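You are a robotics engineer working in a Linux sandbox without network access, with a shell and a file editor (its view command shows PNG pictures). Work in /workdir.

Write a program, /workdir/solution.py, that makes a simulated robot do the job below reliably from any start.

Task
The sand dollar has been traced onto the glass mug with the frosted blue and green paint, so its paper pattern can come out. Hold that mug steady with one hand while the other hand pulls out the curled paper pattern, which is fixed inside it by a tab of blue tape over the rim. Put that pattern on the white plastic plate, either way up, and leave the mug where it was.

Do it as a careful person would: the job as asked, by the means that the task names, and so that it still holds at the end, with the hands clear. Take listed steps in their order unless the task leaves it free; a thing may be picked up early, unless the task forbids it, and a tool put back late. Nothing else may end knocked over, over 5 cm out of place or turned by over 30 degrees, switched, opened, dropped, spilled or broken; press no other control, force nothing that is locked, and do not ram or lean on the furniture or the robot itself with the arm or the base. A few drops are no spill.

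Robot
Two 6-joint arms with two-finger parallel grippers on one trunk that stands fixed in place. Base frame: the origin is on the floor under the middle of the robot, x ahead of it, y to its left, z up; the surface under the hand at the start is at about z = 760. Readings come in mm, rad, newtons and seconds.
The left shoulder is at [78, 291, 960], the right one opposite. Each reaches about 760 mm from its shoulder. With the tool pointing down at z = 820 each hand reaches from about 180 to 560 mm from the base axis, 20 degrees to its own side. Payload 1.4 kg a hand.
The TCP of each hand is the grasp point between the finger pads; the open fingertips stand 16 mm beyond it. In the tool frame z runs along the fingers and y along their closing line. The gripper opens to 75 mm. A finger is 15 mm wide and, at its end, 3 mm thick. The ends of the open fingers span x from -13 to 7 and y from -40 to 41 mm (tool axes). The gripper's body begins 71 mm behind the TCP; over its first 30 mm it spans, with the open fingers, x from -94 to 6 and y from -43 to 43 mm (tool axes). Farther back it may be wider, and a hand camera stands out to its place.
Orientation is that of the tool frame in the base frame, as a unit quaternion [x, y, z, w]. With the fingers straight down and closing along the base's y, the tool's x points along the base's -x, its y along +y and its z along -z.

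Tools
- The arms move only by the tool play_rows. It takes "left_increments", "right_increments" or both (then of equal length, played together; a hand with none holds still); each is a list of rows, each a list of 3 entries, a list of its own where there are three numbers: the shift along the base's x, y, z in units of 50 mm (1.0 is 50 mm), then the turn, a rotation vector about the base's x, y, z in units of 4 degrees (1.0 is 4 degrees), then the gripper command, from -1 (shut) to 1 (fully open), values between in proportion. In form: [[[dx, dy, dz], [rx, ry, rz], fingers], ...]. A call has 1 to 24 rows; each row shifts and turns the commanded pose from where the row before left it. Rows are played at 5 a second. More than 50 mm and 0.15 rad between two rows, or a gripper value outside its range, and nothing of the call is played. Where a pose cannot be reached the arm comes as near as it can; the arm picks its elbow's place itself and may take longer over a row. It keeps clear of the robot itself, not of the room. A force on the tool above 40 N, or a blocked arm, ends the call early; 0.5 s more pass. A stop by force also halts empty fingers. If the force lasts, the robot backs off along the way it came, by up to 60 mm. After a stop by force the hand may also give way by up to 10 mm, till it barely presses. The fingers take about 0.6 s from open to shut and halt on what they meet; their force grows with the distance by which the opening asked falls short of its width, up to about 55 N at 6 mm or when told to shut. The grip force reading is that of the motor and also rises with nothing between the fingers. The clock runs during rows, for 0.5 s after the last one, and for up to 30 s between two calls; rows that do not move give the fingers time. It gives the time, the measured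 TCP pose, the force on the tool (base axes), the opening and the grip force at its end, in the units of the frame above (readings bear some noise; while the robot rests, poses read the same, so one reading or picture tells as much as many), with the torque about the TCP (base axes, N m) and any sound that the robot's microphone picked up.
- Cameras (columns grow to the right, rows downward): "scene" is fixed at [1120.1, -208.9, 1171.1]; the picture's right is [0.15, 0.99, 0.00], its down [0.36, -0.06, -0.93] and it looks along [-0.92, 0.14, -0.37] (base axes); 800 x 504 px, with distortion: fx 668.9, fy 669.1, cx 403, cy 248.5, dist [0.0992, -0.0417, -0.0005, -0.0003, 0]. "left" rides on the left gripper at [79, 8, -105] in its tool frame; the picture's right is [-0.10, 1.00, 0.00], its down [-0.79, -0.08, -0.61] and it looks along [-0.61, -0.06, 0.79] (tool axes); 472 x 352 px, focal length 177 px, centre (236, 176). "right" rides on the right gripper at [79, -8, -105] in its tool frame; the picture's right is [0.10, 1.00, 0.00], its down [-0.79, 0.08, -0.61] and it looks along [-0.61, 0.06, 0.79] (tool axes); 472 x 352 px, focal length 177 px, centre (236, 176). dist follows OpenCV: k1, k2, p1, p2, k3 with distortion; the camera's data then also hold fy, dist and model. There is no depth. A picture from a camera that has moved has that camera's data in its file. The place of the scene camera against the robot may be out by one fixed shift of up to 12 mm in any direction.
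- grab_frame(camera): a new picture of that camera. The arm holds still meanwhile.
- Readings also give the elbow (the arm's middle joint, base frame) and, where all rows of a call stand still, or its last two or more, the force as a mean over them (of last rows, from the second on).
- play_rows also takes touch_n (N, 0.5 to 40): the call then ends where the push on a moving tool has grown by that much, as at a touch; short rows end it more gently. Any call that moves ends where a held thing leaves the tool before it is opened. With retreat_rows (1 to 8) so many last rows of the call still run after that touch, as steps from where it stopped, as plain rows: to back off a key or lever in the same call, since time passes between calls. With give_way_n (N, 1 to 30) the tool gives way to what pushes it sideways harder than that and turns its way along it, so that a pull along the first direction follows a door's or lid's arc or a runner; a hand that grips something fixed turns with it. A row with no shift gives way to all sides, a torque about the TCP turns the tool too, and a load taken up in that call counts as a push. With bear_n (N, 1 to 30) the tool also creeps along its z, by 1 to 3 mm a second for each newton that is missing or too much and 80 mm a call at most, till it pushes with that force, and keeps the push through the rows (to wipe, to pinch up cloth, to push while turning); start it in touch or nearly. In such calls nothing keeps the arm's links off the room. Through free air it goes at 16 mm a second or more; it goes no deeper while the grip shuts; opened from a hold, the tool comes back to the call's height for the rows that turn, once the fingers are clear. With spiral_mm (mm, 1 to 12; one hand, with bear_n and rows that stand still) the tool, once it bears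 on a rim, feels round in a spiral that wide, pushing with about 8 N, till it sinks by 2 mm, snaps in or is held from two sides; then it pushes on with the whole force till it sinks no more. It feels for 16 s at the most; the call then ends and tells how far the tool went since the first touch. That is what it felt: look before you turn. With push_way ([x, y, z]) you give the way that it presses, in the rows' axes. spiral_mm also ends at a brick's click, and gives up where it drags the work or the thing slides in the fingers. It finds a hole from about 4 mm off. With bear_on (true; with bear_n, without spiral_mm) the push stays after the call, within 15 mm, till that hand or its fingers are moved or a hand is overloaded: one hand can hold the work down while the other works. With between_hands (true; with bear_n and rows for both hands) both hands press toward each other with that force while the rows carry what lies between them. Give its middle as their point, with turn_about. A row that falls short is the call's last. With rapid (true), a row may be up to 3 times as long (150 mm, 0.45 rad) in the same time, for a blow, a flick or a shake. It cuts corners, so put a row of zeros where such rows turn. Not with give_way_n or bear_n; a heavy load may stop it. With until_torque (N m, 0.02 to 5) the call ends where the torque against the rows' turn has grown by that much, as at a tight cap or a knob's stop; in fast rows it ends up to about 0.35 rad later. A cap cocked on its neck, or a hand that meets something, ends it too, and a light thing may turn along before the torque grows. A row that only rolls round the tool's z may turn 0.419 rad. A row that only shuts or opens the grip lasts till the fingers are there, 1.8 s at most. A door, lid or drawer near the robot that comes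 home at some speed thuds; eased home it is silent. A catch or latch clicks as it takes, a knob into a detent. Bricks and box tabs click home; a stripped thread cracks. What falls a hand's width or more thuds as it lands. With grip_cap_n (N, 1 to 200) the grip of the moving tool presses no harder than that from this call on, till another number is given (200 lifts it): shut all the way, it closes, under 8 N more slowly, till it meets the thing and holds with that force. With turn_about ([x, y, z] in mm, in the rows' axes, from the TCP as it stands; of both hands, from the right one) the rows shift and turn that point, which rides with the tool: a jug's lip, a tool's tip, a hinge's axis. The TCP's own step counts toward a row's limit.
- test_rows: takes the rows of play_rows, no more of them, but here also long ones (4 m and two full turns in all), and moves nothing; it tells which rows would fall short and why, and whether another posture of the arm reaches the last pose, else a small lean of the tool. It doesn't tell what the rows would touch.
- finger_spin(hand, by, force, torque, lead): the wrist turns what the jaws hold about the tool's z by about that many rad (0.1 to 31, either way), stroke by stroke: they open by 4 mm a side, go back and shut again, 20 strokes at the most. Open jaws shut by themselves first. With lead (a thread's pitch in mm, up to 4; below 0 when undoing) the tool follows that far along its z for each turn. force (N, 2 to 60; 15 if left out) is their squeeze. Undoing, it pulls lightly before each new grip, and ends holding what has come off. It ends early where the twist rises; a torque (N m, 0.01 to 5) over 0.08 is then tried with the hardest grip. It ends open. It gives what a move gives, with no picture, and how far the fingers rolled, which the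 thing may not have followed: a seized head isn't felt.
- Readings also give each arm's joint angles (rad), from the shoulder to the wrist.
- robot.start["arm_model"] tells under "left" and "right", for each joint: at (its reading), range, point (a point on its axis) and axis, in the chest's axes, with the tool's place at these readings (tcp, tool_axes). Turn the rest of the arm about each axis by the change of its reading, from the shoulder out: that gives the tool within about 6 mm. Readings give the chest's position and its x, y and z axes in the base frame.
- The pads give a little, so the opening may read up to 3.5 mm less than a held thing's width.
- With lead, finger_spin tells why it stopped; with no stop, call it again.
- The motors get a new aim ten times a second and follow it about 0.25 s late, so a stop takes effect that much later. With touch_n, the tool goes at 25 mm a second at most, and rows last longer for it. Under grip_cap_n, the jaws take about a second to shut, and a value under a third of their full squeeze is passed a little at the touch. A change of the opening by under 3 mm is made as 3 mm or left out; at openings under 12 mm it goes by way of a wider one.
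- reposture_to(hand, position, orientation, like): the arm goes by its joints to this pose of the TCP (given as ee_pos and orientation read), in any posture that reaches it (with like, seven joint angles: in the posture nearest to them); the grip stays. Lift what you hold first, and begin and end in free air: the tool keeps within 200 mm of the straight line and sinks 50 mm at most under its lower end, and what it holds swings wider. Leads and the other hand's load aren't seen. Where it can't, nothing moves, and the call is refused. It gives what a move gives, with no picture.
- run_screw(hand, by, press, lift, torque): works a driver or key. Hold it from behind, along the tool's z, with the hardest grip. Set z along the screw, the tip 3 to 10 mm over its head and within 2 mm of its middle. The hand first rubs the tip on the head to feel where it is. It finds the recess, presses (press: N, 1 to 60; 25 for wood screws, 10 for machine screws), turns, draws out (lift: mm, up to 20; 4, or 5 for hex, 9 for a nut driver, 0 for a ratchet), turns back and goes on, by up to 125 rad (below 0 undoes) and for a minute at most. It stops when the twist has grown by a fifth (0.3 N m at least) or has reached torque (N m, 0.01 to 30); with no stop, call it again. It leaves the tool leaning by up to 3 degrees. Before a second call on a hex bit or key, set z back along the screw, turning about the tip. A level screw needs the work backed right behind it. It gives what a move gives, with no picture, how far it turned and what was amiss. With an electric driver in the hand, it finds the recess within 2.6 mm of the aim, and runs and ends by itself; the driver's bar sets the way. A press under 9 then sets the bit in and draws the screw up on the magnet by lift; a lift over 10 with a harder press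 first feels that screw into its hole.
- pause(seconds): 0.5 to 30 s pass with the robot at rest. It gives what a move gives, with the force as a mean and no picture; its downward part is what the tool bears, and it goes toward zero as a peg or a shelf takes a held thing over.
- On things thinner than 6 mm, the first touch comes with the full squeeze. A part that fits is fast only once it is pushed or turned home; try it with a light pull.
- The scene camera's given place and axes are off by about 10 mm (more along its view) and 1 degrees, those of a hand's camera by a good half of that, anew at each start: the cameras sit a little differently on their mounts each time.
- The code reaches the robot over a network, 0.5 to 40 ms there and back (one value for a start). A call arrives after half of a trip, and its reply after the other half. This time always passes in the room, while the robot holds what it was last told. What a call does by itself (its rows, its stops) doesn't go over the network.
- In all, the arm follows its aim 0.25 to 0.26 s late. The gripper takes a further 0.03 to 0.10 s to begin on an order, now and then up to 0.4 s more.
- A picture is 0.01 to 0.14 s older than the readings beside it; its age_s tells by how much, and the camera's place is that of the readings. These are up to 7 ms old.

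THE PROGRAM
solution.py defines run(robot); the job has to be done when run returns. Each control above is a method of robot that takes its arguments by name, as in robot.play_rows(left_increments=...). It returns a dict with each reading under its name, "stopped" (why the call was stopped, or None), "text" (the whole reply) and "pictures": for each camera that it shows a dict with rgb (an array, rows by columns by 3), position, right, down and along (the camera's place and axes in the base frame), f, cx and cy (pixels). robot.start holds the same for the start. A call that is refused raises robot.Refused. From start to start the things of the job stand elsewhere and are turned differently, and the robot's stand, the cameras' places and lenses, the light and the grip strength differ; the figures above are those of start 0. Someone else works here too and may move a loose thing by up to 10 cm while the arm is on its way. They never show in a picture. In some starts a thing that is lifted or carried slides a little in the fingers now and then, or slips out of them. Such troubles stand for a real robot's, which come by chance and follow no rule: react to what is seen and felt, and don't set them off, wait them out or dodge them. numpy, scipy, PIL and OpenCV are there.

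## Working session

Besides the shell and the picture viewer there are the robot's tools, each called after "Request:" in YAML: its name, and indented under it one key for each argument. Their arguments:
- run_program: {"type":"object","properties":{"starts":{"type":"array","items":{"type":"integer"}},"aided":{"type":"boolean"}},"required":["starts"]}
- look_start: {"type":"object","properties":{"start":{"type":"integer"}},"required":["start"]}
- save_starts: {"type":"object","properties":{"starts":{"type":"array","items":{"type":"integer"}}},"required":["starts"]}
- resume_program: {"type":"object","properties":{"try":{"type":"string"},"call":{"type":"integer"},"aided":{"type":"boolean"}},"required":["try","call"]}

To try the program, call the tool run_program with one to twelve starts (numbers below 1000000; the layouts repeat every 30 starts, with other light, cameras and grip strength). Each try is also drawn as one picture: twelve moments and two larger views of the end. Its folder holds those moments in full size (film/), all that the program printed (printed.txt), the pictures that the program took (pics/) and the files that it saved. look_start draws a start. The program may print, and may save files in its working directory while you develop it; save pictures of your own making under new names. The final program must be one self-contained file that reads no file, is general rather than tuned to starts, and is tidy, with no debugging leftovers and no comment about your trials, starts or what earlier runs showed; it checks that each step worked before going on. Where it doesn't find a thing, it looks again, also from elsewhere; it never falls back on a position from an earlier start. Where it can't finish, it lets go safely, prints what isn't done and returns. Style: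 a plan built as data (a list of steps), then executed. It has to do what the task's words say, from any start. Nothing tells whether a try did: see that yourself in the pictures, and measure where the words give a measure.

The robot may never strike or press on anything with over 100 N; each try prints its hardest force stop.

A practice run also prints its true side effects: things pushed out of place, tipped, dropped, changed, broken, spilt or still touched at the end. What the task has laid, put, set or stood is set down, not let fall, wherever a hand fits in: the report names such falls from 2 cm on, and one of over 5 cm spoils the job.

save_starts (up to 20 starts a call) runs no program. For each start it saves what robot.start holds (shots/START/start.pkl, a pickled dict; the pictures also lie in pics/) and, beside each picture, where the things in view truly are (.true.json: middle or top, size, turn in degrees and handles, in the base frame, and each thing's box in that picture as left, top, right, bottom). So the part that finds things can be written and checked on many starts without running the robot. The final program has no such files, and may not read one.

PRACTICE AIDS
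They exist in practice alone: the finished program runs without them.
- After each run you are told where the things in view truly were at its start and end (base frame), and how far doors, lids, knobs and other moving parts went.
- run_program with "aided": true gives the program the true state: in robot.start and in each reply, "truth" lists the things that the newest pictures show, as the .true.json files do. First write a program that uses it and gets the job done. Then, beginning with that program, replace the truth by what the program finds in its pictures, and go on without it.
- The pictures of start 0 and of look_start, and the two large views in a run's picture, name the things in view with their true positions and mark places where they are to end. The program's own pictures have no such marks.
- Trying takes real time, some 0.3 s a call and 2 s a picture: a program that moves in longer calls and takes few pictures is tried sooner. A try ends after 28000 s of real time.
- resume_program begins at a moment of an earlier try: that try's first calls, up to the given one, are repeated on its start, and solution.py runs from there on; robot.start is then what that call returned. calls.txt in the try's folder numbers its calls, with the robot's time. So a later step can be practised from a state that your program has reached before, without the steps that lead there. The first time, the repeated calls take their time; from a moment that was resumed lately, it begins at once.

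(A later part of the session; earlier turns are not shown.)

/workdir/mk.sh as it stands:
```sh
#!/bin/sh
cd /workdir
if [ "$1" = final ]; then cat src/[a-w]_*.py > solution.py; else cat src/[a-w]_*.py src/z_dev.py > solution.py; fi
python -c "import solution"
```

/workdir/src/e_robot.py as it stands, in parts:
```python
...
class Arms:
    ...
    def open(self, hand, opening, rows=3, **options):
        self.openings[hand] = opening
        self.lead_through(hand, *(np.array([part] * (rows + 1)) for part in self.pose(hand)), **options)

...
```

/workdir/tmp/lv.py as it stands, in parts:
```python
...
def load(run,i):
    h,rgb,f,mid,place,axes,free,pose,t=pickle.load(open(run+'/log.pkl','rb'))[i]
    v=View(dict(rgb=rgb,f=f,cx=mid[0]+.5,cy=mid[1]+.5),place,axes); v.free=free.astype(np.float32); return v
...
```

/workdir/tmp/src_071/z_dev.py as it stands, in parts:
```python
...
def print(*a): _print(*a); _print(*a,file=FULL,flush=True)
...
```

```bash
cd /workdir; cut -c1-210 runs/073_start395470/full.txt
```

```text
t0 raise the hands
t0 find the plate
    t0 plate left [458.9 -57.8 777. ]
           t4 joints right 2 at [423.2 -81.4 944.9] miss [-1.  -2.1  0.3]
    t4 plate right [475.9 -61.8 777. ]
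t4 find the mug
    t4 mug left (array([469.8, 276.1]), 327, True)
           t9 joints left 2 at [460.5 275.5 963.6] miss [ 0.3  0.4 -0.1]
    t9 mug left (array([470.1, 281.8]), 325, True)
t9 have the mug within reach of both hands
roles left 11.1 (354, 18) (181, 66) 0.0 
t9 hold the mug
           t13 joints left 2 at [ 298.9  465.  1045.3] miss [-1.8  0.3  0.4]
           t16 joints right 2 at [390.1 254.5 935.9] miss [-1.1  0.8 -2.1]
       rim #6 [2.4 7.7 2.9] [-0.4  0.1] sup 0.39 h 53 2
           t20 move right [403.6 279.6 912.4] miss [-0.7 -0.2  0.2] [-0.1 -0.1 -0. ] q [103  92 118 -10   1  -2] [-6.0, -12.2, 0.4]
           t21 move right [413.  295.7 887.5] miss [ 0.4 -1.2 -0.6] [ 0.1  0.2 -0.1] q [103 104 105 -10   2  -1] [-3.8, -6.5, 0.2]
           t23 move right [426.9 319.6 850.5] miss [-0.8  1.   0.4] [ 0.2 -0.2  0.1] q [104 126  76  -4   1  -2] [-8.7, -15.0, 2.6]
           ease right [ 0.6  1.7 -2.6  2.3 -1.  -0.7] [0.7 0.3 2.3] [-8.7, -15.0, 2.6] [-1.1, -3.4, 0.4]
    t27 shut right 7.7 40.6 [427.6 320.  852.8]
t27 pull the pattern out
           route [ 0 80  0  0] 3 [159.6 243.  268.3 121.8] [ 37.8  72.5 170.5 269.3] 0.1s
           t30 joints left 3 at [516.5 244.  949.5] miss [ 2.7 -0.3  2.4]
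       rim #10 [0.  8.3 0.5] [-0.8 -1.2] sup 0.55 h 171 8
           t34 move left [517.7 257.8 919.6] miss [-0.1  0.5 -2.7] [0.  0.3 0.1] q [ -12   72  108  123   32 -121] [0.4, -0.6, 1.7]
       rim #11 [-0.8  1.3  0.3] [-0.4 -1.3] sup 0.47 h 135 1
           t37 move left [517.9 260.1 890.6] miss [-1.2  0.3 -1.7] [0.1 0.4 0. ] q [ -12   73  117  114   32 -121] [-10.1, 2.0, -1.6]
       rim #12 [-0.6 -0.4 -1.2] [-0.7 -1.4] sup 0.35 h 109 1
           t41 move left [517.9 261.1 856.5] miss [1.5 0.  2.6] [-0.1 -0.2 -0.2] q [ -11   75  126  101   32 -122] [-0.3, 0.1, 1.7]
           t42 move left [517.9 261.1 856.5] miss [-1.1 -0.3 -2.1] [-0.1  0.1 -0.1] q [ -11   75  128  100   32 -122] [1.2, 0.1, 1.5]
           ease left [-0.2  1.1  0.9 -0.9  1.8 -1.9] [ 0.  -0.6  0.1] [1.2, 0.1, 1.5] [-2.7, 0.3, -0.2]
    t46 left [515.4 260.7 854.3] [-0.2, -0.1, 0.8] 11.2 ['heard: pop']
    t46 shut left 11.2 5.3 [515.4 260.7 854.3]
           t47 move left [515.2 260.3 872.3] miss [-3.  -0.5 -5.4] [ 0.1  1.2 -0.2] q [ -12   74  123  108   32 -122] [-1.5, 0.6, -3.6]
           t48 move left [513.2 260.8 885.3] miss [-3.   2.   2.7] [0.3 0.4 0.4] q [ -11   71  121  112   32 -123] [5.7, -1.2, -0.7]
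           t50 move left [511.2 261.3 899.3] miss [-1.8 -0.9 -0.6] [ 0.3  0.7 -0.1] q [ -12   71  117  117   32 -122] [0.1, 0.8, -2.0]
           t51 move left [509.1 261.5 926.3] miss [1.4 0.6 1.4] [-0.3 -0.4 -0.1] q [ -11   68  110  124   32 -122] [-5.1, 0.5, -3.7]
           t53 move left [508.8 260.8 954.3] miss [ 0.2 -0.3  0.8] [-0.1 -0.2  0.1] q [ -12   69   97  137   32 -123] [-6.8, 2.0, -2.5]
    t54 shut left 9.2 20.3 [509.4 260.4 955.5]
           t56 joints left 2 at [509.4 260.6 974.9] miss [0.2 0.2 0.6]
t56 let go of the mug
           t59 move right [397.1 268.4 932.7] miss [-0.5 -0.6 -7.8] [-0.5  0.8  0.1] q [103  84 125 -10   1  -2] [4.7, 8.1, -0.4]
t59 lay the pattern on the plate
           route [ 0 80  0  0] 3 [ 39.4  55.3 109.  105.9] [499.1 622.1 268.2 122.7] 0.8s
           t67 joints right 3 at [ 298.8 -464.  1047.4] miss [-1.9  0.7  2.5]
           route [ 0 80  0  0] 3 [497.8  37.4 135.4 280.4] [226.  208.7 120.6  85.3] 0.2s
           t76 joints left 3 at [415.6 -19.9 927.1] miss [ 2.5 -0.2 -1.1]
           t78 move left [436.3 -54.6 850.6] miss [-0.1 -2.4  1.4] [-0.3  0.  -0.2] q [-103   81  157   17   74  103] [-2.5, 5.7, 1.6]
       fit_plate (array([-1.6, -2.5,  0. ]), array([-1. , -0.2]), 'sup 0.66 h 157')
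           t80 move left [436.1 -57.  844.8] miss [ 1.5 -2.   0.8] [-0.5 -0.2  0.2] q [-103   83  156   17   75  103] [-2.0, 7.5, 1.6]
           t80 move left [435.9 -57.1 837.5] miss [ 0.7 -0.8  2.6] [-0.1 -0.3 -0.1] q [-103   84  157   15   75  103] [1.5, -2.1, 1.7]
           t81 move left [435.8 -57.1 830.3] miss [-1.3  0.9 -1.9] [ 0.2 -0.   0.2] q [-104   86  158   13   75  103] [0.2, 1.9, 2.1]
           t82 move left [435.6 -57.1 823. ] miss [2.  1.9 2.2] [ 0.1 -0.1  0.3] q [-103   87  158   12   75  103] [-0.5, -0.3, 2.5]
           t83 move left [435.5 -57.2 815.8] miss [ 1.5 -0.8  7.9] [-0.4 -1.1  0.5] q [-104   88  158    9   76  103] [-2.3, 6.2, 5.5]
           t84 move left [435.5 -57.2 815.8] miss [3.6 0.5 7.5] [-0.5 -1.4  0.5] q [-103   88  158    8   76  104] [0.3, -3.1, 4.1]
           t85 move left [439.1 -56.7 827.3] miss [ 1.3  0.1 -1.7] [ 0.3 -0.1  0.2] q [-103   88  156   12   75  104] [-0.1, -0.9, -1.7]
           t90 move left [413.  -57.  833.8] miss [-1.1  0.5 -2.4] [ 0.2  0.7 -0.1] q [-102   83  143   52   52   92] [-0.9, 0.8, -1.7]
           t91 move left [397.  -57.  845.8] miss [-1.5  1.7 -3.3] [ 0.   0.8 -0.2] q [-105   78  148   54   53   89] [1.5, -0.9, -0.8]
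           t93 move left [397.  -57.  910.8] miss [-1.   0.9 -2.9] [0.1 0.5 0. ] q [-105   69  135   75   54   89] [0.4, 0.9, -1.9]
t93 see that the pattern lies on the plate
           t98 joints left 2 at [ 299.5  464.4 1044.2] miss [-1.2 -0.3 -0.7]
           t101 joints right 2 at [452.2 -75.7 917.4] miss [-0.5 -1.3 -0.9]
       patterns #16 [Lying(disc=array([432.6, -55.3, 770. ]), tab=array([400.5, -67.9, 770. ]))]
t101 raise the hands
t101 raise the hands
t101 see where the mug stands
           t104 joints left 2 at [ 409.3  285.5 1010.1] miss [-0.7 -0.4 -2.5]
    t104 mug left (array([470.7, 287.6]), 325, False)
           t106 joints left 2 at [463.4 288.1 963.5] miss [ 2.2  1.8 -0.2]
    t106 mug left (array([470.5, 290.7]), 325, False)
t106 carry the mug back
t106 raise the hands
t106 park the arms
           t110 joints left 2 at [ 299.3  465.2 1044.2] miss [-1.4  0.5 -0.7]
           t114 joints right 2 at [ 298.7 -466.5 1044.5] miss [-2.  -1.8 -0.4]
Done.
```

```bash
cd /workdir; cut -c1-210 runs/073_start487736/full.txt | head -62
```

```text
t0 raise the hands
t0 find the plate
    t0 plate left None
    t0 plate right [ 427.4 -316.9  777. ]
           t6 joints right 2 at [ 423.4 -318.5  950.6] miss [ 1.1 -1.5  1.2]
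    t6 plate right [ 433.  -313.8  777. ]
t6 find the mug
    t6 mug left None
    t6 mug right None
           t13 joints left 2 at [ 385.5  152.4 1012.7] miss [-0.1 -3.5  0.1]
    t13 mug left (array([343.3, -11.8]), 127, True)
           t17 joints left 2 at [ 299.9  466.7 1045.8] miss [-0.8  2.   0.9]
           t20 joints right 2 at [335.  -16.1 961.4] miss [-0.5  1.4 -2.3]
    t20 mug right (array([347.2, -15.2]), 124, True)
t20 have the mug within reach of both hands
roles left 6.1 (5, 0) (179, 38) 0.0 
t20 hold the mug
           t25 joints right 2 at [359.5 -74.2 943.6] miss [-1.   0.2  1.3]
       rim #9 [-2.2  1.5 -5.8] [2.6 0.7] sup 0.67 h 121 -2
           t28 move right [364.9 -68.6 908.3] miss [-0.2 -0.7 -1.2] [ 0.3  0.1 -0. ] q [ 64   9 210  32   3   0] [-2.9, -1.8, -0.5]
       rim #10 [1.1 0.7 0.2] [2.7 0.7] sup 0.58 h 89 -1
           t31 move right [369.1 -64.7 883.3] miss [-1.6  0.1 -1.3] [-0.2  0.2 -0.1] q [ 65  16 214  23   1   2] [-1.6, -2.1, 1.7]
       rim #11 [0.  1.3 0.5] [2.7 1. ] sup 0.60 h 64 0
           t34 move right [374.4 -58.7 846.7] miss [-0.8  0.4 -0.4] [-0.2  0.2  0.1] q [ 65  26 217  10   1   2] [0.9, 0.6, 3.6]
           ease right [ 0.5  0.9  1.3 -1.8 -0.8 -0.8] [ 0.2 -0.1  0.1] [0.9, 0.6, 3.6] [0.3, -0.8, 0.6]
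    t38 shut right 4.2 23.0 [374.3 -56.8 846.7]
t38 pull the pattern out
           t42 joints left 2 at [310.5  27.4 948.4] miss [-0.4 -2.1  2.4]
       rim #13 [-5.7  2.4  2.4] [-0.9  0.5] sup 0.71 h 194 3
           t45 move left [301.7  30.3 919.4] miss [ 1.4  1.6 -1.3] [ 0.2 -0.3  0.2] q [ -72   37  163  112    1 -137] [5.2, -4.3, 0.3]
       rim #14 [-0.6 -0.2 -0.1] [-1.1  0.7] sup 0.71 h 163 -1
           t48 move left [301.9  30.3 890. ] miss [ 0.1 -0.6  1.6] [ 0.2  0.2 -0. ] q [ -72   40  169  103    0 -136] [0.6, 1.2, 1.9]
       rim #15 [-1.2 -0.5 -0.4] [-1.1  0.7] sup 0.68 h 138 0
           t50 move left [301.5  29.5 856.6] miss [ 0.4  0.3 35. ] [0.2 0.2 0.2] q [ -72   40  170  103    0 -136] [0.2, 0.3, 1.2]
Couldn't pull the pattern out: the left hand didn't get to its place.
t50 let go of the mug
           t53 move left [301.   30.2 946. ] miss [ 0.6 -3.  13.3] [-0.9 -0.5 -0.2] q [ -73   35  149  126    0 -136] [2.3, -1.6, -1.6]
           t56 move right [363.2 -67.  927.8] miss [-0.8 -0.7 -1.8] [-0.1  0.3  0. ] q [ 65   7 204  41   1   2] [-0.3, 0.0, -2.0]
t56 raise the hands
t56 find the plate
           t58 joints right 2 at [ 372.6 -316.5 1012.2] miss [-0.2 -3.5 -0.4]
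    t58 plate right [ 429.6 -316.4  777. ]
           t61 joints right 2 at [ 422.8 -315.7  951.1] miss [-1.6  0.8  1.7]
    t61 plate right [ 431.8 -311.5  777. ]
t61 find the mug
           t66 joints left 2 at [ 300.6  462.3 1050.4] miss [-0.1 -2.4  5.5]
           t68 joints right 2 at [ 306.9  -57.1 1010.9] miss [ 1.4  1.5 -1.7]
    t68 mug right (array([347. , -15.4]), 126, True)
           t71 joints right 2 at [338.1 -22.6 965.2] miss [-1.1 -1.6  1.5]
    t71 mug right (array([346.4, -13.9]), 126, True)
t71 have the mug within reach of both hands
roles left 6.7 (5, -12) (164, 34) 0.0 fetched
t71 hold the mug
           t76 joints right 2 at [354.6 -69.9 943.7] miss [1.8 1.7 1.1]
       rim #20 [-1.3 -0.8 -5.7] [2.3 0.8] sup 0.70 h 129 -2
           t79 move right [355.8 -69.8 909.3] miss [ 0.1 -1.5 -2.8] [-0.3 -0.1  0.1] q [ 69  12 204  44 -14  23] [-1.4, -0.5, 2.3]
       rim #21 [1.4 0.5 0.5] [2.3 0.8] sup 0.59 h 96 -1
           t81 move right [359.3 -68.2 884.6] miss [-0.7 -0.1  0.2] [ 0.   0.  -0.3] q [ 70  17 208  36 -15  25] [-0.6, 0.8, 2.8]
       rim #22 [0.5 0.9 0. ] [2.4 0.9] sup 0.58 h 74 -1
           t84 move right [363.8 -65.4 847.5] miss [-2.   0.8 -0.6] [0.1 0.3 0.2] q [ 70  26 214  22 -14  25] [-3.2, -2.3, 2.1]
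           ease right [-1.6  1.2  1.  -1.3  0.4 -1.3] [-0.8 -0.8 -0.6] [-3.2, -2.3, 2.1] [-0.1, 0.8, 0.1]
    t89 shut right 4.0 23.4 [361.6 -62.9 847.6]
```

View /workdir/runs/073_start395470/film.png

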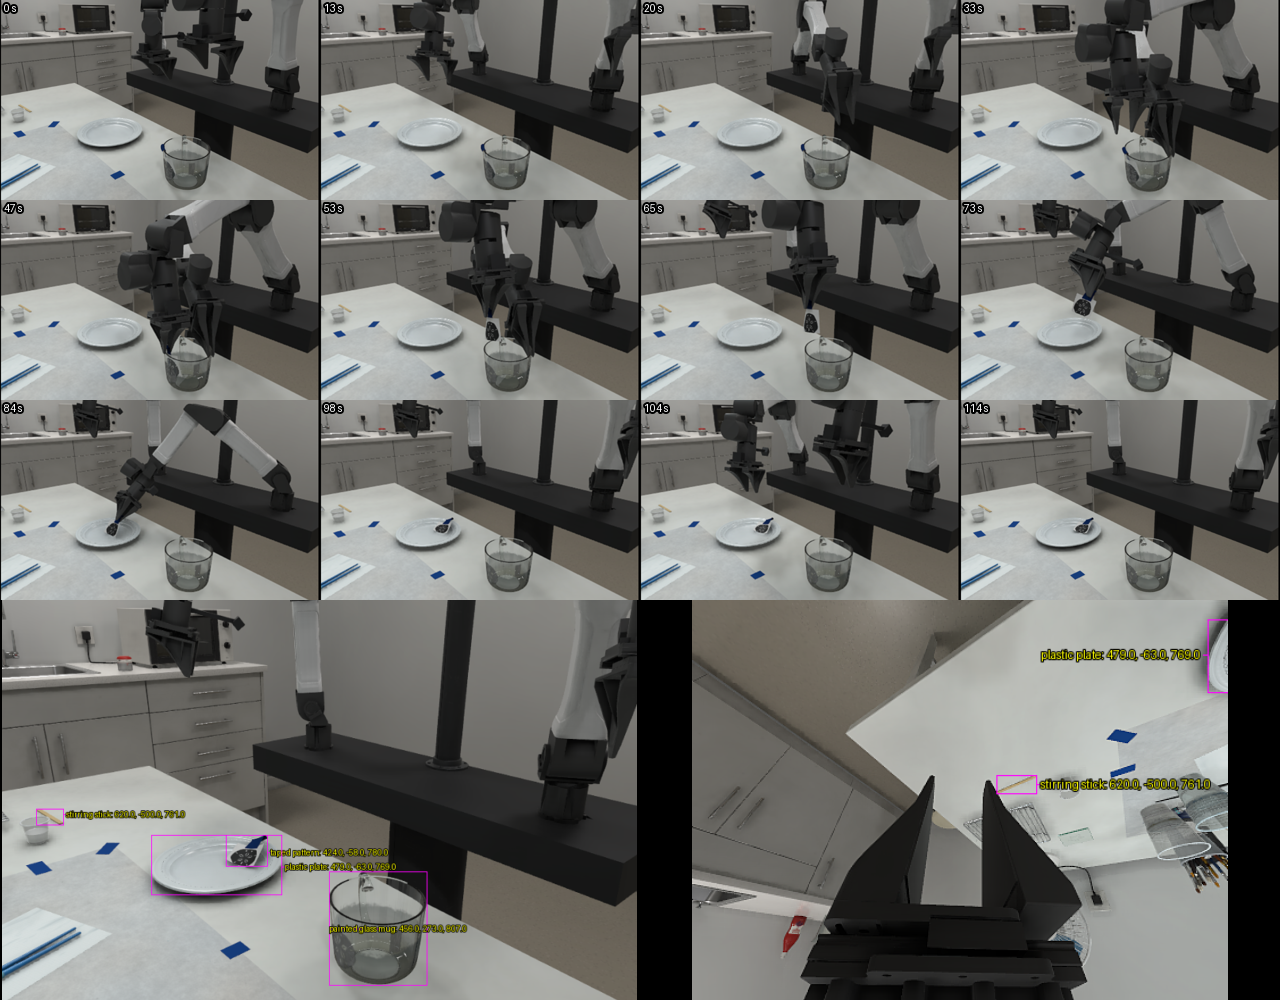

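```bash
cd /workdir; python - <<'E'
import pickle
C=pickle.load(open('runs/073_start487736/calls.pkl','rb'))
for k,r in C:
    if k and 49<r['time_s']<54:
        print(r['time_s'],r['stopped'],len(next(iter(k.values())))); print(r['text']); print()
E
```

```text
50.0 None 4
time_s: 50.0
left_ee_pos: [301.9, 29.8, 891.6]
left_orientation: [-0.313, 0.95, -0.007, 0.006]
left_force: [0.2, 0.3, 1.2]
left_torque: [0.06, 0.01, 0.03]
left_width: 32.5
left_grip_force: 0.1
left_joint angles: [0.724, 0.401, 0.0, 1.693, 1.031, 1.574, 1.361]
left_elbow: [152.0, 218.0, 1203.0]
left hand out of reach, approached as far as the arm can: row 1 (row 1: the arm would meet the other arm; short by 7.0 mm and 0.0 rad)
right_ee_pos: [374.3, -56.4, 847.0]
right_orientation: [-0.298, 0.905, 0.106, 0.285]
right_force: [-1.1, -0.7, -0.3]
right_torque: [0.03, 0.04, -0.01]
right_width: 4.2
right_grip_force: 22.5
right_joint angles: [0.651, 0.264, 0.0, 2.166, 0.094, 1.557, 0.019]
right_elbow: [131.1, -246.2, 1214.9]
left joints allow a turn about the tool's z of: [0.0, -0.698]
chest position: [0.1, 0.0, 959.9]
chest axes: [[1.0, 0.0, 0.0], [0.0, 1.0, 0.0], [0.0, 0.0, 1.0]]

51.1 None 3
time_s: 51.1
left_ee_pos: [301.8, 29.8, 891.6]
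left_orientation: [-0.313, 0.95, -0.006, 0.006]
left_force: [-0.4, 0.1, 1.9]
left_mean force: [0.2, 0.29, 1.33]
left_torque: [0.04, 0.04, 0.03]
left_width: 32.5
left_grip_force: 0.1
left_joint angles: [0.724, 0.401, 0.0, 1.693, 1.031, 1.574, 1.361]
left_elbow: [152.0, 218.0, 1203.0]
right_ee_pos: [374.3, -56.4, 847.0]
right_orientation: [-0.298, 0.905, 0.106, 0.285]
right_force: [-0.8, -1.8, 0.2]
right_mean force: [-1.06, -0.86, 0.17]
right_torque: [0.06, 0.08, 0.0]
right_width: 4.2
right_grip_force: 22.6
right_joint angles: [0.651, 0.264, 0.0, 2.166, 0.094, 1.557, 0.019]
right_elbow: [131.1, -246.2, 1214.9]
left joints allow a turn about the tool's z of: [0.0, -0.698]
chest position: [0.1, 0.0, 959.9]
chest axes: [[1.0, 0.0, 0.0], [0.0, 1.0, 0.0], [0.0, 0.0, 1.0]]

52.7 None 5
time_s: 52.7
left_ee_pos: [301.6, 27.2, 959.3]
left_orientation: [-0.311, 0.95, -0.015, 0.008]
left_force: [2.3, -1.6, -1.6]
left_torque: [-0.03, -0.01, -0.02]
left_width: 32.5
left_grip_force: 0.0
left_joint angles: [0.728, 0.351, 0.0, 1.492, 1.264, 1.571, 1.36]
left_elbow: [143.1, 226.1, 1208.1]
right_ee_pos: [374.3, -56.3, 847.0]
right_orientation: [-0.298, 0.905, 0.107, 0.285]
right_force: [-0.4, 0.2, -0.7]
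right_torque: [0.08, 0.06, 0.01]
right_width: 4.2
right_grip_force: 22.6
right_joint angles: [0.651, 0.264, 0.0, 2.166, 0.094, 1.557, 0.019]
right_elbow: [131.1, -246.2, 1214.9]
left joints allow a turn about the tool's z of: [0.698, -0.524]
chest position: [0.1, 0.0, 959.9]
chest axes: [[1.0, 0.0, 0.0], [0.0, 1.0, 0.0], [0.0, 0.0, 1.0]]
```

```bash
cd /workdir; ./mk.sh final; cmp solution.py tmp/final_072.py && echo same
```

```text
same
```

Request:
run_program:
  starts: [509524,246436,246966,838039,41229,333398,876191,676638,756945,962271,167543,407880]

```text
start 509524: the program ran to its end; ended at 112 s after 64 calls; force stops 0; side effects: none; picture: runs/074_start509524/film.png
truly, at the start (base frame, mm): painted glass mug middle [431.0, 29.0, 807.0], turned 35.0 degrees; taped pattern middle [483.0, 17.0, 822.0], turned 35.0 degrees; plastic plate middle [408.0, -276.0, 769.0], turned 106.0 degrees; blank glass mug middle [613.0, 681.0, 807.0], turned 70.0 degrees; mixing cup middle [620.0, -385.0, 780.0], turned -90.0 degrees; masking tape roll middle [691.0, 309.0, 772.0], turned -65.0 degrees; stirring stick middle [570.0, -500.0, 761.0], turned -84.0 degrees; blue-stained cup middle [763.0, -127.0, 820.0], turned -90.0 degrees
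truly, at the end (base frame, mm): painted glass mug middle [431.0, 33.0, 807.0], turned 34.0 degrees; taped pattern middle [404.0, -282.0, 774.0], turned -12.0 degrees; plastic plate middle [409.0, -276.0, 769.0], turned 106.0 degrees; stirring stick middle [570.0, -500.0, 761.0], turned -84.0 degrees; mixing cup middle [620.0, -385.0, 780.0], turned -90.0 degrees
truly, parts that move: grey bottle flip lid turns from 0 (shut) to 150 (open) degrees: -0 at the start, -0 to -0 on the way, -0 at the end; white bottle flip lid turns from 0 (shut) to 150 (open) degrees: -0 at the start, -0 to -0 on the way, -0 at the end
Done.

start 246436: the program ran to its end; ended at 111 s after 61 calls; force stops 0; side effects: none; picture: runs/074_start246436/film.png
truly, at the start (base frame, mm): painted glass mug middle [443.0, 95.0, 807.0], turned -146.0 degrees; taped pattern middle [391.0, 109.0, 822.0], turned -146.0 degrees; plastic plate middle [387.0, -164.0, 769.0], turned 24.0 degrees; mixing cup middle [620.0, -385.0, 780.0], turned -90.0 degrees; blue-stained cup middle [763.0, -127.0, 820.0], turned -90.0 degrees; stirring stick middle [570.0, -500.0, 761.0], turned -84.0 degrees
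truly, at the end (base frame, mm): painted glass mug middle [443.0, 96.0, 807.0], turned -145.0 degrees; taped pattern middle [389.0, -170.0, 774.0], turned -107.0 degrees; plastic plate middle [388.0, -165.0, 769.0], turned 24.0 degrees; stirring stick middle [570.0, -500.0, 761.0], turned -84.0 degrees; mixing cup middle [620.0, -385.0, 780.0], turned -90.0 degrees
truly, parts that move: grey bottle flip lid turns from 0 (shut) to 150 (open) degrees: -0 at the start, -0 to -0 on the way, -0 at the end
Done.

start 246966: the program ran to its end; ended at 104 s after 61 calls; force stops 0; side effects: none; picture: runs/074_start246966/film.png
truly, at the start (base frame, mm): painted glass mug middle [342.0, 41.0, 807.0], turned 32.0 degrees; taped pattern middle [393.0, 26.0, 822.0], turned 32.0 degrees; plastic plate middle [346.0, -288.0, 769.0], turned -104.0 degrees; mixing cup middle [620.0, -335.0, 780.0], turned -90.0 degrees; stirring stick middle [570.0, -450.0, 761.0], turned -84.0 degrees
truly, at the end (base frame, mm): painted glass mug middle [340.0, 39.0, 807.0], turned 31.0 degrees; taped pattern middle [338.0, -303.0, 774.0], turned 39.0 degrees; plastic plate middle [346.0, -287.0, 769.0], turned -104.0 degrees; stirring stick middle [570.0, -450.0, 761.0], turned -84.0 degrees; mixing cup middle [620.0, -335.0, 780.0], turned -90.0 degrees
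Done.

start 838039: the program ran to its end; ended at 117 s after 63 calls; force stops 0; side effects: none; picture: runs/074_start838039/film.png
truly, at the start (base frame, mm): painted glass mug middle [548.0, 106.0, 807.0], turned 146.0 degrees; taped pattern middle [541.0, 159.0, 822.0], turned 146.0 degrees; plastic plate middle [481.0, -248.0, 769.0], turned 2.0 degrees
truly, at the end (base frame, mm): painted glass mug middle [547.0, 107.0, 807.0], turned 149.0 degrees; taped pattern middle [477.0, -256.0, 769.0], turned 86.0 degrees; plastic plate middle [481.0, -248.0, 769.0], turned 2.0 degrees
truly, parts that move: grey bottle flip lid turns from 0 (shut) to 150 (open) degrees: -0 at the start, -0 to -0 on the way, -0 at the end
Done.

start 41229: the program ran to its end; ended at 113 s after 63 calls; force stops 0; side effects: none; picture: runs/074_start41229/film.png
truly, at the start (base frame, mm): painted glass mug middle [485.0, 1.0, 807.0], turned -146.0 degrees; taped pattern middle [433.0, 15.0, 822.0], turned -146.0 degrees; plastic plate middle [411.0, -302.0, 769.0], turned -105.0 degrees; blank glass mug middle [663.0, 681.0, 807.0], turned 70.0 degrees; mixing cup middle [670.0, -385.0, 780.0], turned -90.0 degrees; masking tape roll middle [741.0, 309.0, 772.0], turned -65.0 degrees
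truly, at the end (base frame, mm): painted glass mug middle [485.0, 6.0, 807.0], turned -151.0 degrees; taped pattern middle [399.0, -311.0, 769.0], turned 64.0 degrees; plastic plate middle [411.0, -302.0, 769.0], turned -105.0 degrees; stirring stick middle [620.0, -500.0, 761.0], turned -84.0 degrees
truly, parts that move: grey bottle flip lid turns from 0 (shut) to 150 (open) degrees: -0 at the start, -0 to -0 on the way, -0 at the end
Done.

start 333398: the program ran to its end; ended at 121 s after 66 calls; force stops 0; side effects: none; picture: runs/074_start333398/film.png
truly, at the start (base frame, mm): painted glass mug middle [470.0, 76.0, 807.0], turned -114.0 degrees; taped pattern middle [419.0, 59.0, 822.0], turned -114.0 degrees; plastic plate middle [416.0, -342.0, 769.0], turned -9.0 degrees; blank glass mug middle [663.0, 681.0, 807.0], turned 70.0 degrees; mixing cup middle [670.0, -385.0, 780.0], turned -90.0 degrees; stirring stick middle [620.0, -500.0, 761.0], turned -84.0 degrees
truly, at the end (base frame, mm): painted glass mug middle [472.0, 78.0, 807.0], turned -116.0 degrees; taped pattern middle [407.0, -331.0, 774.0], turned -125.0 degrees; plastic plate middle [416.0, -342.0, 769.0], turned -9.0 degrees; stirring stick middle [620.0, -500.0, 761.0], turned -84.0 degrees
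truly, parts that move: grey bottle flip lid turns from 0 (shut) to 150 (open) degrees: -0 at the start, -0 to -0 on the way, -0 at the end
Done.

start 876191: the program ran to its end; ended at 112 s after 63 calls; force stops 0; side effects: none; picture: runs/074_start876191/film.png
truly, at the start (base frame, mm): painted glass mug middle [399.0, 65.0, 807.0], turned 109.0 degrees; taped pattern middle [425.0, 111.0, 822.0], turned 109.0 degrees; plastic plate middle [414.0, -302.0, 769.0], turned 70.0 degrees; mixing cup middle [620.0, -335.0, 780.0], turned -90.0 degrees; stirring stick middle [570.0, -450.0, 761.0], turned -84.0 degrees
truly, at the end (base frame, mm): painted glass mug middle [396.0, 70.0, 807.0], turned 113.0 degrees; taped pattern middle [409.0, -302.0, 769.0], turned 49.0 degrees; plastic plate middle [414.0, -302.0, 769.0], turned 70.0 degrees; stirring stick middle [570.0, -450.0, 761.0], turned -84.0 degrees; mixing cup middle [620.0, -335.0, 780.0], turned -90.0 degrees
truly, parts that move: grey bottle flip lid turns from 0 (shut) to 150 (open) degrees: -0 at the start, -0 to -0 on the way, -0 at the end
Done.

start 676638: the program ran to its end; ended at 106 s after 62 calls; force stops 0; side effects: none; picture: runs/074_start676638/film.png
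truly, at the start (base frame, mm): painted glass mug middle [389.0, -82.0, 807.0], turned -18.0 degrees; taped pattern middle [410.0, -131.0, 822.0], turned -18.0 degrees; plastic plate middle [441.0, -378.0, 769.0], turned -114.0 degrees
truly, at the end (base frame, mm): painted glass mug middle [390.0, -82.0, 807.0], turned -19.0 degrees; taped pattern middle [432.0, -378.0, 774.0], turned -57.0 degrees; plastic plate middle [441.0, -378.0, 769.0], turned -114.0 degrees; stirring stick middle [620.0, -550.0, 761.0], turned -84.0 degrees
Done.

start 756945: the program ran to its end; ended at 114 s after 63 calls; force stops 0; side effects: none; picture: runs/074_start756945/film.png
truly, at the start (base frame, mm): painted glass mug middle [493.0, 142.0, 807.0], turned -98.0 degrees; taped pattern middle [448.0, 112.0, 822.0], turned -98.0 degrees; plastic plate middle [520.0, -273.0, 769.0], turned 51.0 degrees; blank glass mug middle [713.0, 631.0, 807.0], turned 70.0 degrees
truly, at the end (base frame, mm): painted glass mug middle [490.0, 141.0, 807.0], turned -98.0 degrees; taped pattern middle [516.0, -275.0, 769.0], turned 130.0 degrees; plastic plate middle [520.0, -273.0, 769.0], turned 51.0 degrees
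truly, parts that move: grey bottle flip lid turns from 0 (shut) to 150 (open) degrees: -0 at the start, -0 to -0 on the way, -0 at the end
Done.

start 962271: the program ran to its end; ended at 111 s after 62 calls; force stops 0; side effects: none; picture: runs/074_start962271/film.png
truly, at the start (base frame, mm): painted glass mug middle [418.0, 48.0, 807.0], turned 146.0 degrees; taped pattern middle [411.0, 101.0, 822.0], turned 146.0 degrees; plastic plate middle [434.0, -273.0, 769.0], turned 170.0 degrees; mixing cup middle [670.0, -385.0, 780.0], turned -90.0 degrees; masking tape roll middle [741.0, 309.0, 772.0], turned -65.0 degrees
truly, at the end (base frame, mm): painted glass mug middle [419.0, 48.0, 807.0], turned 146.0 degrees; taped pattern middle [431.0, -271.0, 769.0], turned 55.0 degrees; plastic plate middle [434.0, -273.0, 769.0], turned 170.0 degrees; stirring stick middle [620.0, -500.0, 761.0], turned -84.0 degrees
Done.

start 167543: the program ran to its end; ended at 117 s after 64 calls; force stops 0; side effects: none; picture: runs/074_start167543/film.png
truly, at the start (base frame, mm): painted glass mug middle [442.0, -2.0, 807.0], turned -176.0 degrees; taped pattern middle [404.0, 36.0, 822.0], turned -176.0 degrees; plastic plate middle [403.0, -192.0, 769.0], turned 178.0 degrees; mixing cup middle [670.0, -335.0, 780.0], turned -90.0 degrees; stirring stick middle [620.0, -450.0, 761.0], turned -84.0 degrees
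truly, at the end (base frame, mm): painted glass mug middle [445.0, 0.0, 807.0], turned -179.0 degrees; taped pattern middle [401.0, -196.0, 769.0], turned 89.0 degrees; plastic plate middle [403.0, -192.0, 769.0], turned 178.0 degrees; stirring stick middle [620.0, -450.0, 761.0], turned -84.0 degrees
Done.

start 407880: the program ran to its end; ended at 114 s after 61 calls; force stops 0; side effects: none; picture: runs/074_start407880/film.png
truly, at the start (base frame, mm): painted glass mug middle [465.0, 138.0, 807.0], turned -123.0 degrees; taped pattern middle [412.0, 130.0, 822.0], turned -123.0 degrees; plastic plate middle [413.0, -216.0, 769.0], turned -47.0 degrees; masking tape roll middle [741.0, 309.0, 772.0], turned -65.0 degrees
truly, at the end (base frame, mm): painted glass mug middle [465.0, 138.0, 807.0], turned -122.0 degrees; taped pattern middle [406.0, -223.0, 769.0], turned 43.0 degrees; plastic plate middle [413.0, -216.0, 769.0], turned -47.0 degrees; stirring stick middle [620.0, -500.0, 761.0], turned -84.0 degrees
truly, parts that move: grey bottle flip lid turns from 0 (shut) to 150 (open) degrees: -0 at the start, -0 to -0 on the way, -0 at the end
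Done.
```

Request:
run_program:
  starts: [768092,765755,387254,353330,678757,925291,546667,87790,641720,689246,620481,355852]

```text
start 768092: the program ran to its end; ended at 124 s after 65 calls; force stops 0; side effects: none; picture: runs/075_start768092/film.png
truly, at the start (base frame, mm): painted glass mug middle [556.0, -75.0, 807.0], turned 36.0 degrees; taped pattern middle [608.0, -86.0, 822.0], turned 36.0 degrees; plastic plate middle [518.0, -360.0, 769.0], turned 22.0 degrees; mixing cup middle [720.0, -435.0, 780.0], turned -90.0 degrees; stirring stick middle [670.0, -550.0, 761.0], turned -84.0 degrees
truly, at the end (base frame, mm): painted glass mug middle [552.0, -76.0, 807.0], turned 36.0 degrees; taped pattern middle [511.0, -358.0, 774.0], turned -47.0 degrees; plastic plate middle [518.0, -360.0, 769.0], turned 22.0 degrees
truly, parts that move: flow medium bottle flip lid turns from 0 (shut) to 150 (open) degrees: -0 at the start, -0 to -0 on the way, -0 at the end; grey bottle flip lid turns from 0 (shut) to 150 (open) degrees: -0 at the start, -0 to -0 on the way, -0 at the end
Done.

start 765755: the program ran to its end; ended at 109 s after 63 calls; force stops 0; side effects: none; picture: runs/075_start765755/film.png
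truly, at the start (base frame, mm): painted glass mug middle [370.0, 223.0, 807.0], turned -147.0 degrees; taped pattern middle [319.0, 237.0, 822.0], turned -147.0 degrees; plastic plate middle [411.0, -113.0, 769.0], turned 101.0 degrees; masking tape roll middle [691.0, 259.0, 772.0], turned -65.0 degrees
truly, at the end (base frame, mm): painted glass mug middle [372.0, 226.0, 807.0], turned -149.0 degrees; taped pattern middle [393.0, -105.0, 774.0], turned -123.0 degrees; plastic plate middle [413.0, -116.0, 769.0], turned 101.0 degrees; stirring stick middle [570.0, -550.0, 761.0], turned -84.0 degrees; mixing cup middle [620.0, -435.0, 780.0], turned -90.0 degrees; blank glass mug middle [613.0, 631.0, 807.0], turned 70.0 degrees
Done.

start 387254: the program ran to its end; ended at 106 s after 62 calls; force stops 0; side effects: none; picture: runs/075_start387254/film.png
truly, at the start (base frame, mm): painted glass mug middle [353.0, 39.0, 807.0], turned -47.0 degrees; taped pattern middle [348.0, -14.0, 822.0], turned -47.0 degrees; plastic plate middle [407.0, -233.0, 769.0], turned -4.0 degrees; mixing cup middle [620.0, -435.0, 780.0], turned -90.0 degrees
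truly, at the end (base frame, mm): painted glass mug middle [354.0, 38.0, 807.0], turned -45.0 degrees; taped pattern middle [411.0, -246.0, 769.0], turned 74.0 degrees; plastic plate middle [407.0, -233.0, 769.0], turned -4.0 degrees; stirring stick middle [570.0, -550.0, 761.0], turned -84.0 degrees; mixing cup middle [620.0, -435.0, 780.0], turned -90.0 degrees
Done.

start 353330: the program ran to its end; ended at 222 s after 109 calls; force stops 0; side effects: none; picture: runs/075_start353330/film.png
truly, at the start (base frame, mm): painted glass mug middle [552.0, 403.0, 807.0], turned -110.0 degrees; taped pattern middle [502.0, 383.0, 822.0], turned -110.0 degrees; plastic plate middle [506.0, -13.0, 769.0], turned 59.0 degrees
truly, at the end (base frame, mm): painted glass mug middle [550.0, 401.0, 807.0], turned -109.0 degrees; taped pattern middle [501.0, -16.0, 769.0], turned 106.0 degrees; plastic plate middle [506.0, -13.0, 769.0], turned 59.0 degrees
Done.

start 678757: the program ran to its end; ended at 109 s after 62 calls; force stops 0; side effects: none; picture: runs/075_start678757/film.png
truly, at the start (base frame, mm): painted glass mug middle [416.0, 249.0, 807.0], turned 151.0 degrees; taped pattern middle [404.0, 301.0, 822.0], turned 151.0 degrees; plastic plate middle [355.0, -153.0, 769.0], turned 24.0 degrees
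truly, at the end (base frame, mm): painted glass mug middle [418.0, 251.0, 807.0], turned 149.0 degrees; taped pattern middle [348.0, -140.0, 774.0], turned -168.0 degrees; plastic plate middle [355.0, -153.0, 769.0], turned 24.0 degrees; stirring stick middle [570.0, -450.0, 761.0], turned -84.0 degrees; mixing cup middle [620.0, -335.0, 780.0], turned -90.0 degrees
Done.

start 925291: the program ran to its end; ended at 106 s after 61 calls; force stops 0; side effects: none; picture: runs/075_start925291/film.png
truly, at the start (base frame, mm): painted glass mug middle [472.0, 133.0, 807.0], turned -12.0 degrees; taped pattern middle [499.0, 87.0, 822.0], turned -12.0 degrees; plastic plate middle [432.0, -132.0, 769.0], turned -140.0 degrees; mixing cup middle [670.0, -385.0, 780.0], turned -90.0 degrees; masking tape roll middle [741.0, 309.0, 772.0], turned -65.0 degrees
truly, at the end (base frame, mm): painted glass mug middle [477.0, 135.0, 807.0], turned -8.0 degrees; taped pattern middle [432.0, -130.0, 774.0], turned 10.0 degrees; plastic plate middle [433.0, -131.0, 769.0], turned -141.0 degrees; stirring stick middle [620.0, -500.0, 761.0], turned -84.0 degrees
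Done.

start 546667: the program ran to its end; ended at 110 s after 63 calls; force stops 0; side effects: none; picture: runs/075_start546667/film.png
truly, at the start (base frame, mm): painted glass mug middle [416.0, 249.0, 807.0], turned 151.0 degrees; taped pattern middle [404.0, 301.0, 822.0], turned 151.0 degrees; plastic plate middle [355.0, -153.0, 769.0], turned 24.0 degrees; masking tape roll middle [691.0, 359.0, 772.0], turned -65.0 degrees
truly, at the end (base frame, mm): painted glass mug middle [419.0, 249.0, 807.0], turned 147.0 degrees; taped pattern middle [350.0, -142.0, 774.0], turned -165.0 degrees; plastic plate middle [356.0, -155.0, 769.0], turned 24.0 degrees; stirring stick middle [570.0, -450.0, 761.0], turned -84.0 degrees; mixing cup middle [620.0, -335.0, 780.0], turned -90.0 degrees
Done.

start 87790: the program ran to its end; ended at 116 s after 63 calls; force stops 0; side effects: none; picture: runs/075_start87790/film.png
truly, at the start (base frame, mm): painted glass mug middle [452.0, 266.0, 807.0], turned 48.0 degrees; taped pattern middle [506.0, 265.0, 822.0], turned 48.0 degrees; plastic plate middle [476.0, -61.0, 769.0], turned -162.0 degrees
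truly, at the end (base frame, mm): painted glass mug middle [453.0, 269.0, 807.0], turned 52.0 degrees; taped pattern middle [459.0, -53.0, 774.0], turned -69.0 degrees; plastic plate middle [477.0, -60.0, 769.0], turned -162.0 degrees; stirring stick middle [620.0, -500.0, 761.0], turned -84.0 degrees
Done.

start 641720: the program ran to its end; ended at 224 s after 109 calls; force stops 0; side effects: none; picture: runs/075_start641720/film.png
truly, at the start (base frame, mm): painted glass mug middle [552.0, 403.0, 807.0], turned -110.0 degrees; taped pattern middle [502.0, 383.0, 822.0], turned -110.0 degrees; plastic plate middle [506.0, -13.0, 769.0], turned 59.0 degrees
truly, at the end (base frame, mm): painted glass mug middle [546.0, 398.0, 807.0], turned -113.0 degrees; taped pattern middle [500.0, -16.0, 769.0], turned 104.0 degrees; plastic plate middle [506.0, -13.0, 769.0], turned 59.0 degrees
Done.

start 689246: the program ran to its end; ended at 115 s after 62 calls; force stops 0; side effects: none; picture: runs/075_start689246/film.png
truly, at the start (base frame, mm): painted glass mug middle [361.0, 1.0, 807.0], turned -152.0 degrees; taped pattern middle [311.0, 19.0, 822.0], turned -152.0 degrees; plastic plate middle [433.0, -314.0, 769.0], turned -163.0 degrees; mixing cup middle [620.0, -435.0, 780.0], turned -90.0 degrees; masking tape roll middle [691.0, 259.0, 772.0], turned -65.0 degrees
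truly, at the end (base frame, mm): painted glass mug middle [360.0, 1.0, 807.0], turned -149.0 degrees; taped pattern middle [423.0, -307.0, 769.0], turned 40.0 degrees; plastic plate middle [433.0, -314.0, 769.0], turned -163.0 degrees; stirring stick middle [570.0, -550.0, 761.0], turned -84.0 degrees; mixing cup middle [620.0, -435.0, 780.0], turned -90.0 degrees
Done.

start 620481: the program ran to its end; ended at 112 s after 62 calls; force stops 0; side effects: none; picture: runs/075_start620481/film.png
truly, at the start (base frame, mm): painted glass mug middle [418.0, 48.0, 807.0], turned 146.0 degrees; taped pattern middle [411.0, 101.0, 822.0], turned 146.0 degrees; plastic plate middle [434.0, -273.0, 769.0], turned 170.0 degrees
truly, at the end (base frame, mm): painted glass mug middle [419.0, 45.0, 807.0], turned 145.0 degrees; taped pattern middle [428.0, -269.0, 769.0], turned 55.0 degrees; plastic plate middle [434.0, -273.0, 769.0], turned 170.0 degrees; stirring stick middle [620.0, -500.0, 761.0], turned -84.0 degrees
Done.

start 355852: the program ran to its end; ended at 123 s after 67 calls; force stops 0; side effects: none; picture: runs/075_start355852/film.png
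truly, at the start (base frame, mm): painted glass mug middle [465.0, -10.0, 807.0], turned -71.0 degrees; taped pattern middle [439.0, -56.0, 822.0], turned -71.0 degrees; plastic plate middle [409.0, -374.0, 769.0], turned 33.0 degrees; masking tape roll middle [691.0, 309.0, 772.0], turned -65.0 degrees; blank glass mug middle [613.0, 681.0, 807.0], turned 70.0 degrees; mixing cup middle [620.0, -385.0, 780.0], turned -90.0 degrees; primer cap middle [758.0, 272.0, 841.0], turned -6.0 degrees; stirring stick middle [570.0, -500.0, 761.0], turned -84.0 degrees; primer bottle middle [758.0, 272.0, 803.0], turned -6.0 degrees
truly, at the end (base frame, mm): painted glass mug middle [466.0, -9.0, 807.0], turned -72.0 degrees; taped pattern middle [409.0, -342.0, 774.0], turned -122.0 degrees; plastic plate middle [409.0, -374.0, 769.0], turned 33.0 degrees; stirring stick middle [570.0, -500.0, 761.0], turned -84.0 degrees; mixing cup middle [620.0, -385.0, 780.0], turned -90.0 degrees
truly, parts that move: grey bottle flip lid turns from 0 (shut) to 150 (open) degrees: -0 at the start, -0 to -0 on the way, -0 at the end; white bottle flip lid turns from 0 (shut) to 150 (open) degrees: -0 at the start, -0 to -0 on the way, -0 at the end; flow medium bottle flip lid turns from 0 (shut) to 150 (open) degrees: -0 at the start, -0 to -0 on the way, -0 at the end
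Done.
```

```bash
cd /workdir; cmp solution.py runs/075_start355852/solution.py && echo "identical to tested"; grep -c "pickle\|truth\|development" solution.py; cat runs/07[245]_*/printed.txt | sort | uniq -c; python - <<'E'
import cv2,glob,numpy as np
ims=[]
for d in sorted(glob.glob('runs/075_*')):
    im=cv2.imread(d+'/film.png')[600:1000,:638]
    im=cv2.resize(im,(510,320),interpolation=cv2.INTER_AREA)
    cv2.putText(im,d.split('start')[1],(5,18),0,0.6,(0,255,255),2); ims.append(im)
cv2.imwrite('z.png',np.vstack([np.hstack(ims[i:i+3]) for i in range(0,12,3)]))
print(sorted({int(d.split('start')[1])%30 for d in glob.glob('runs/07[245]_*')})==list(range(30)))
E
```

```text
identical to tested
0
      1 Couldn't hold the mug: the right fingers missed their grip on the rim.
      1 Couldn't pull the pattern out: the left hand didn't get to its place.
     36 Done.
True
```

View /workdir/z.png

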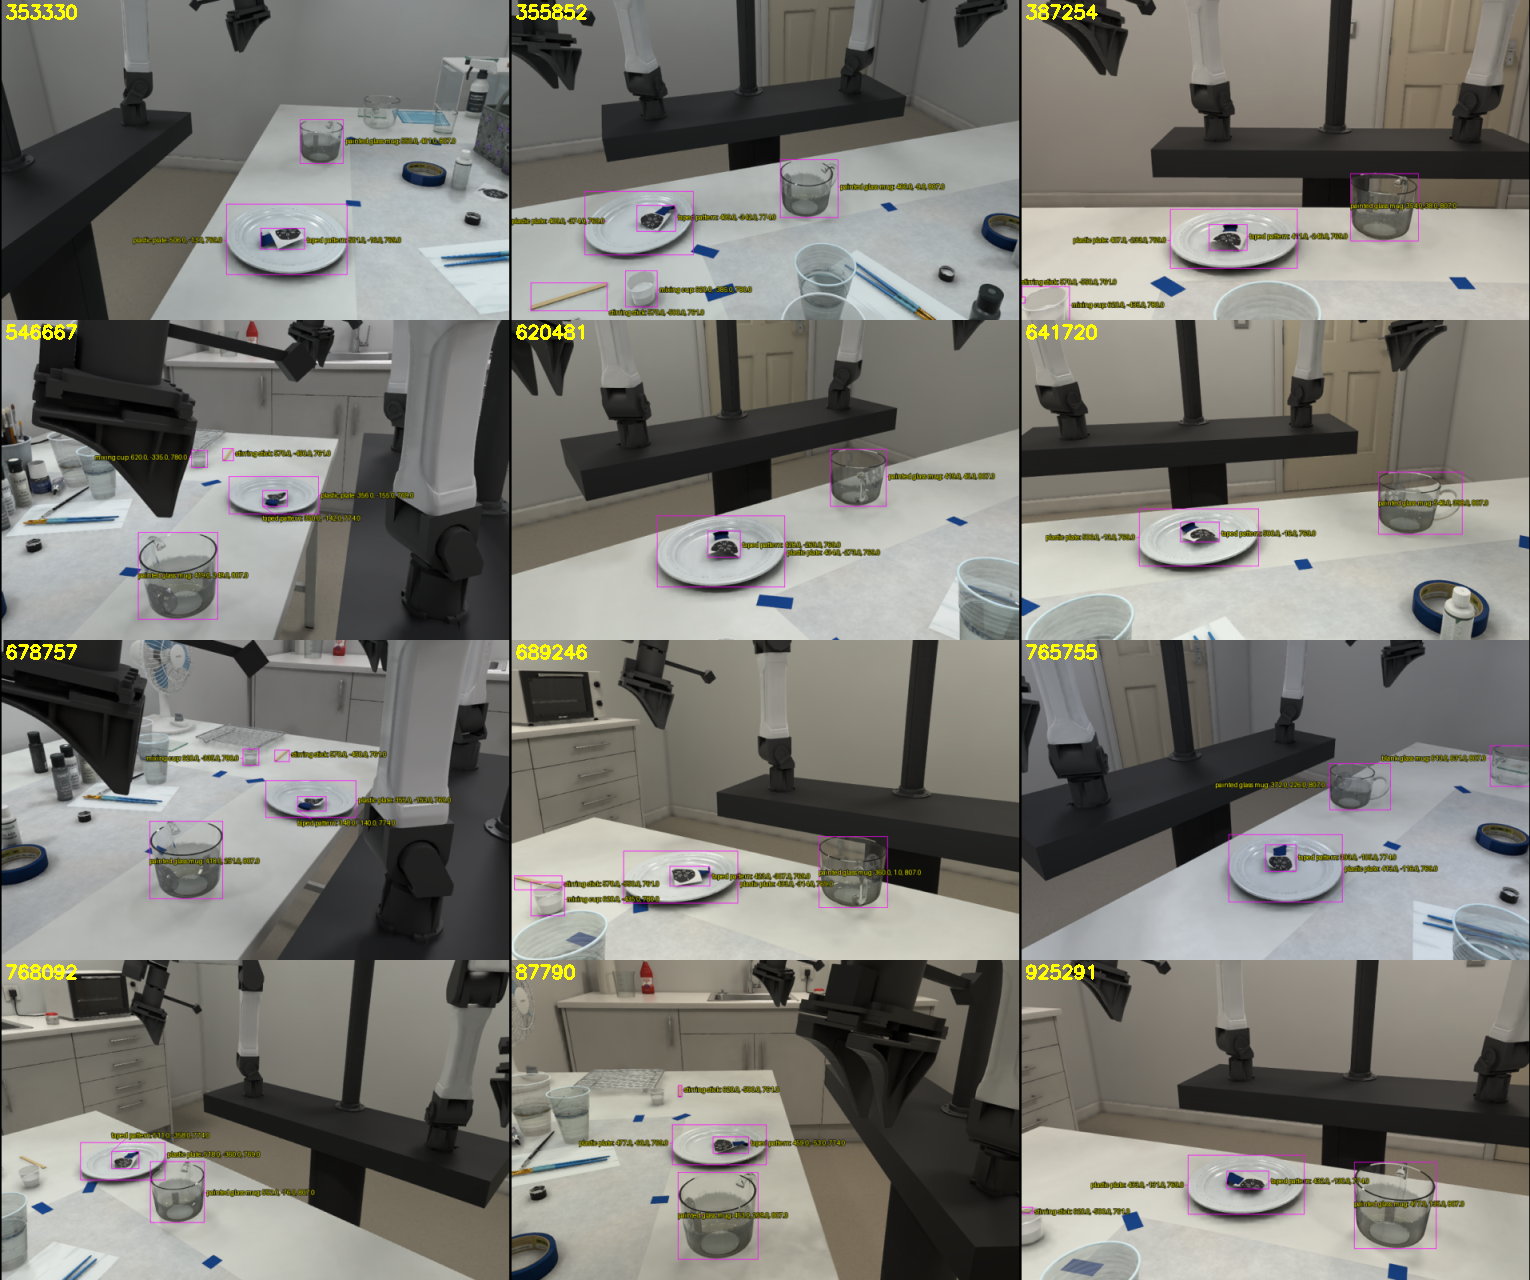

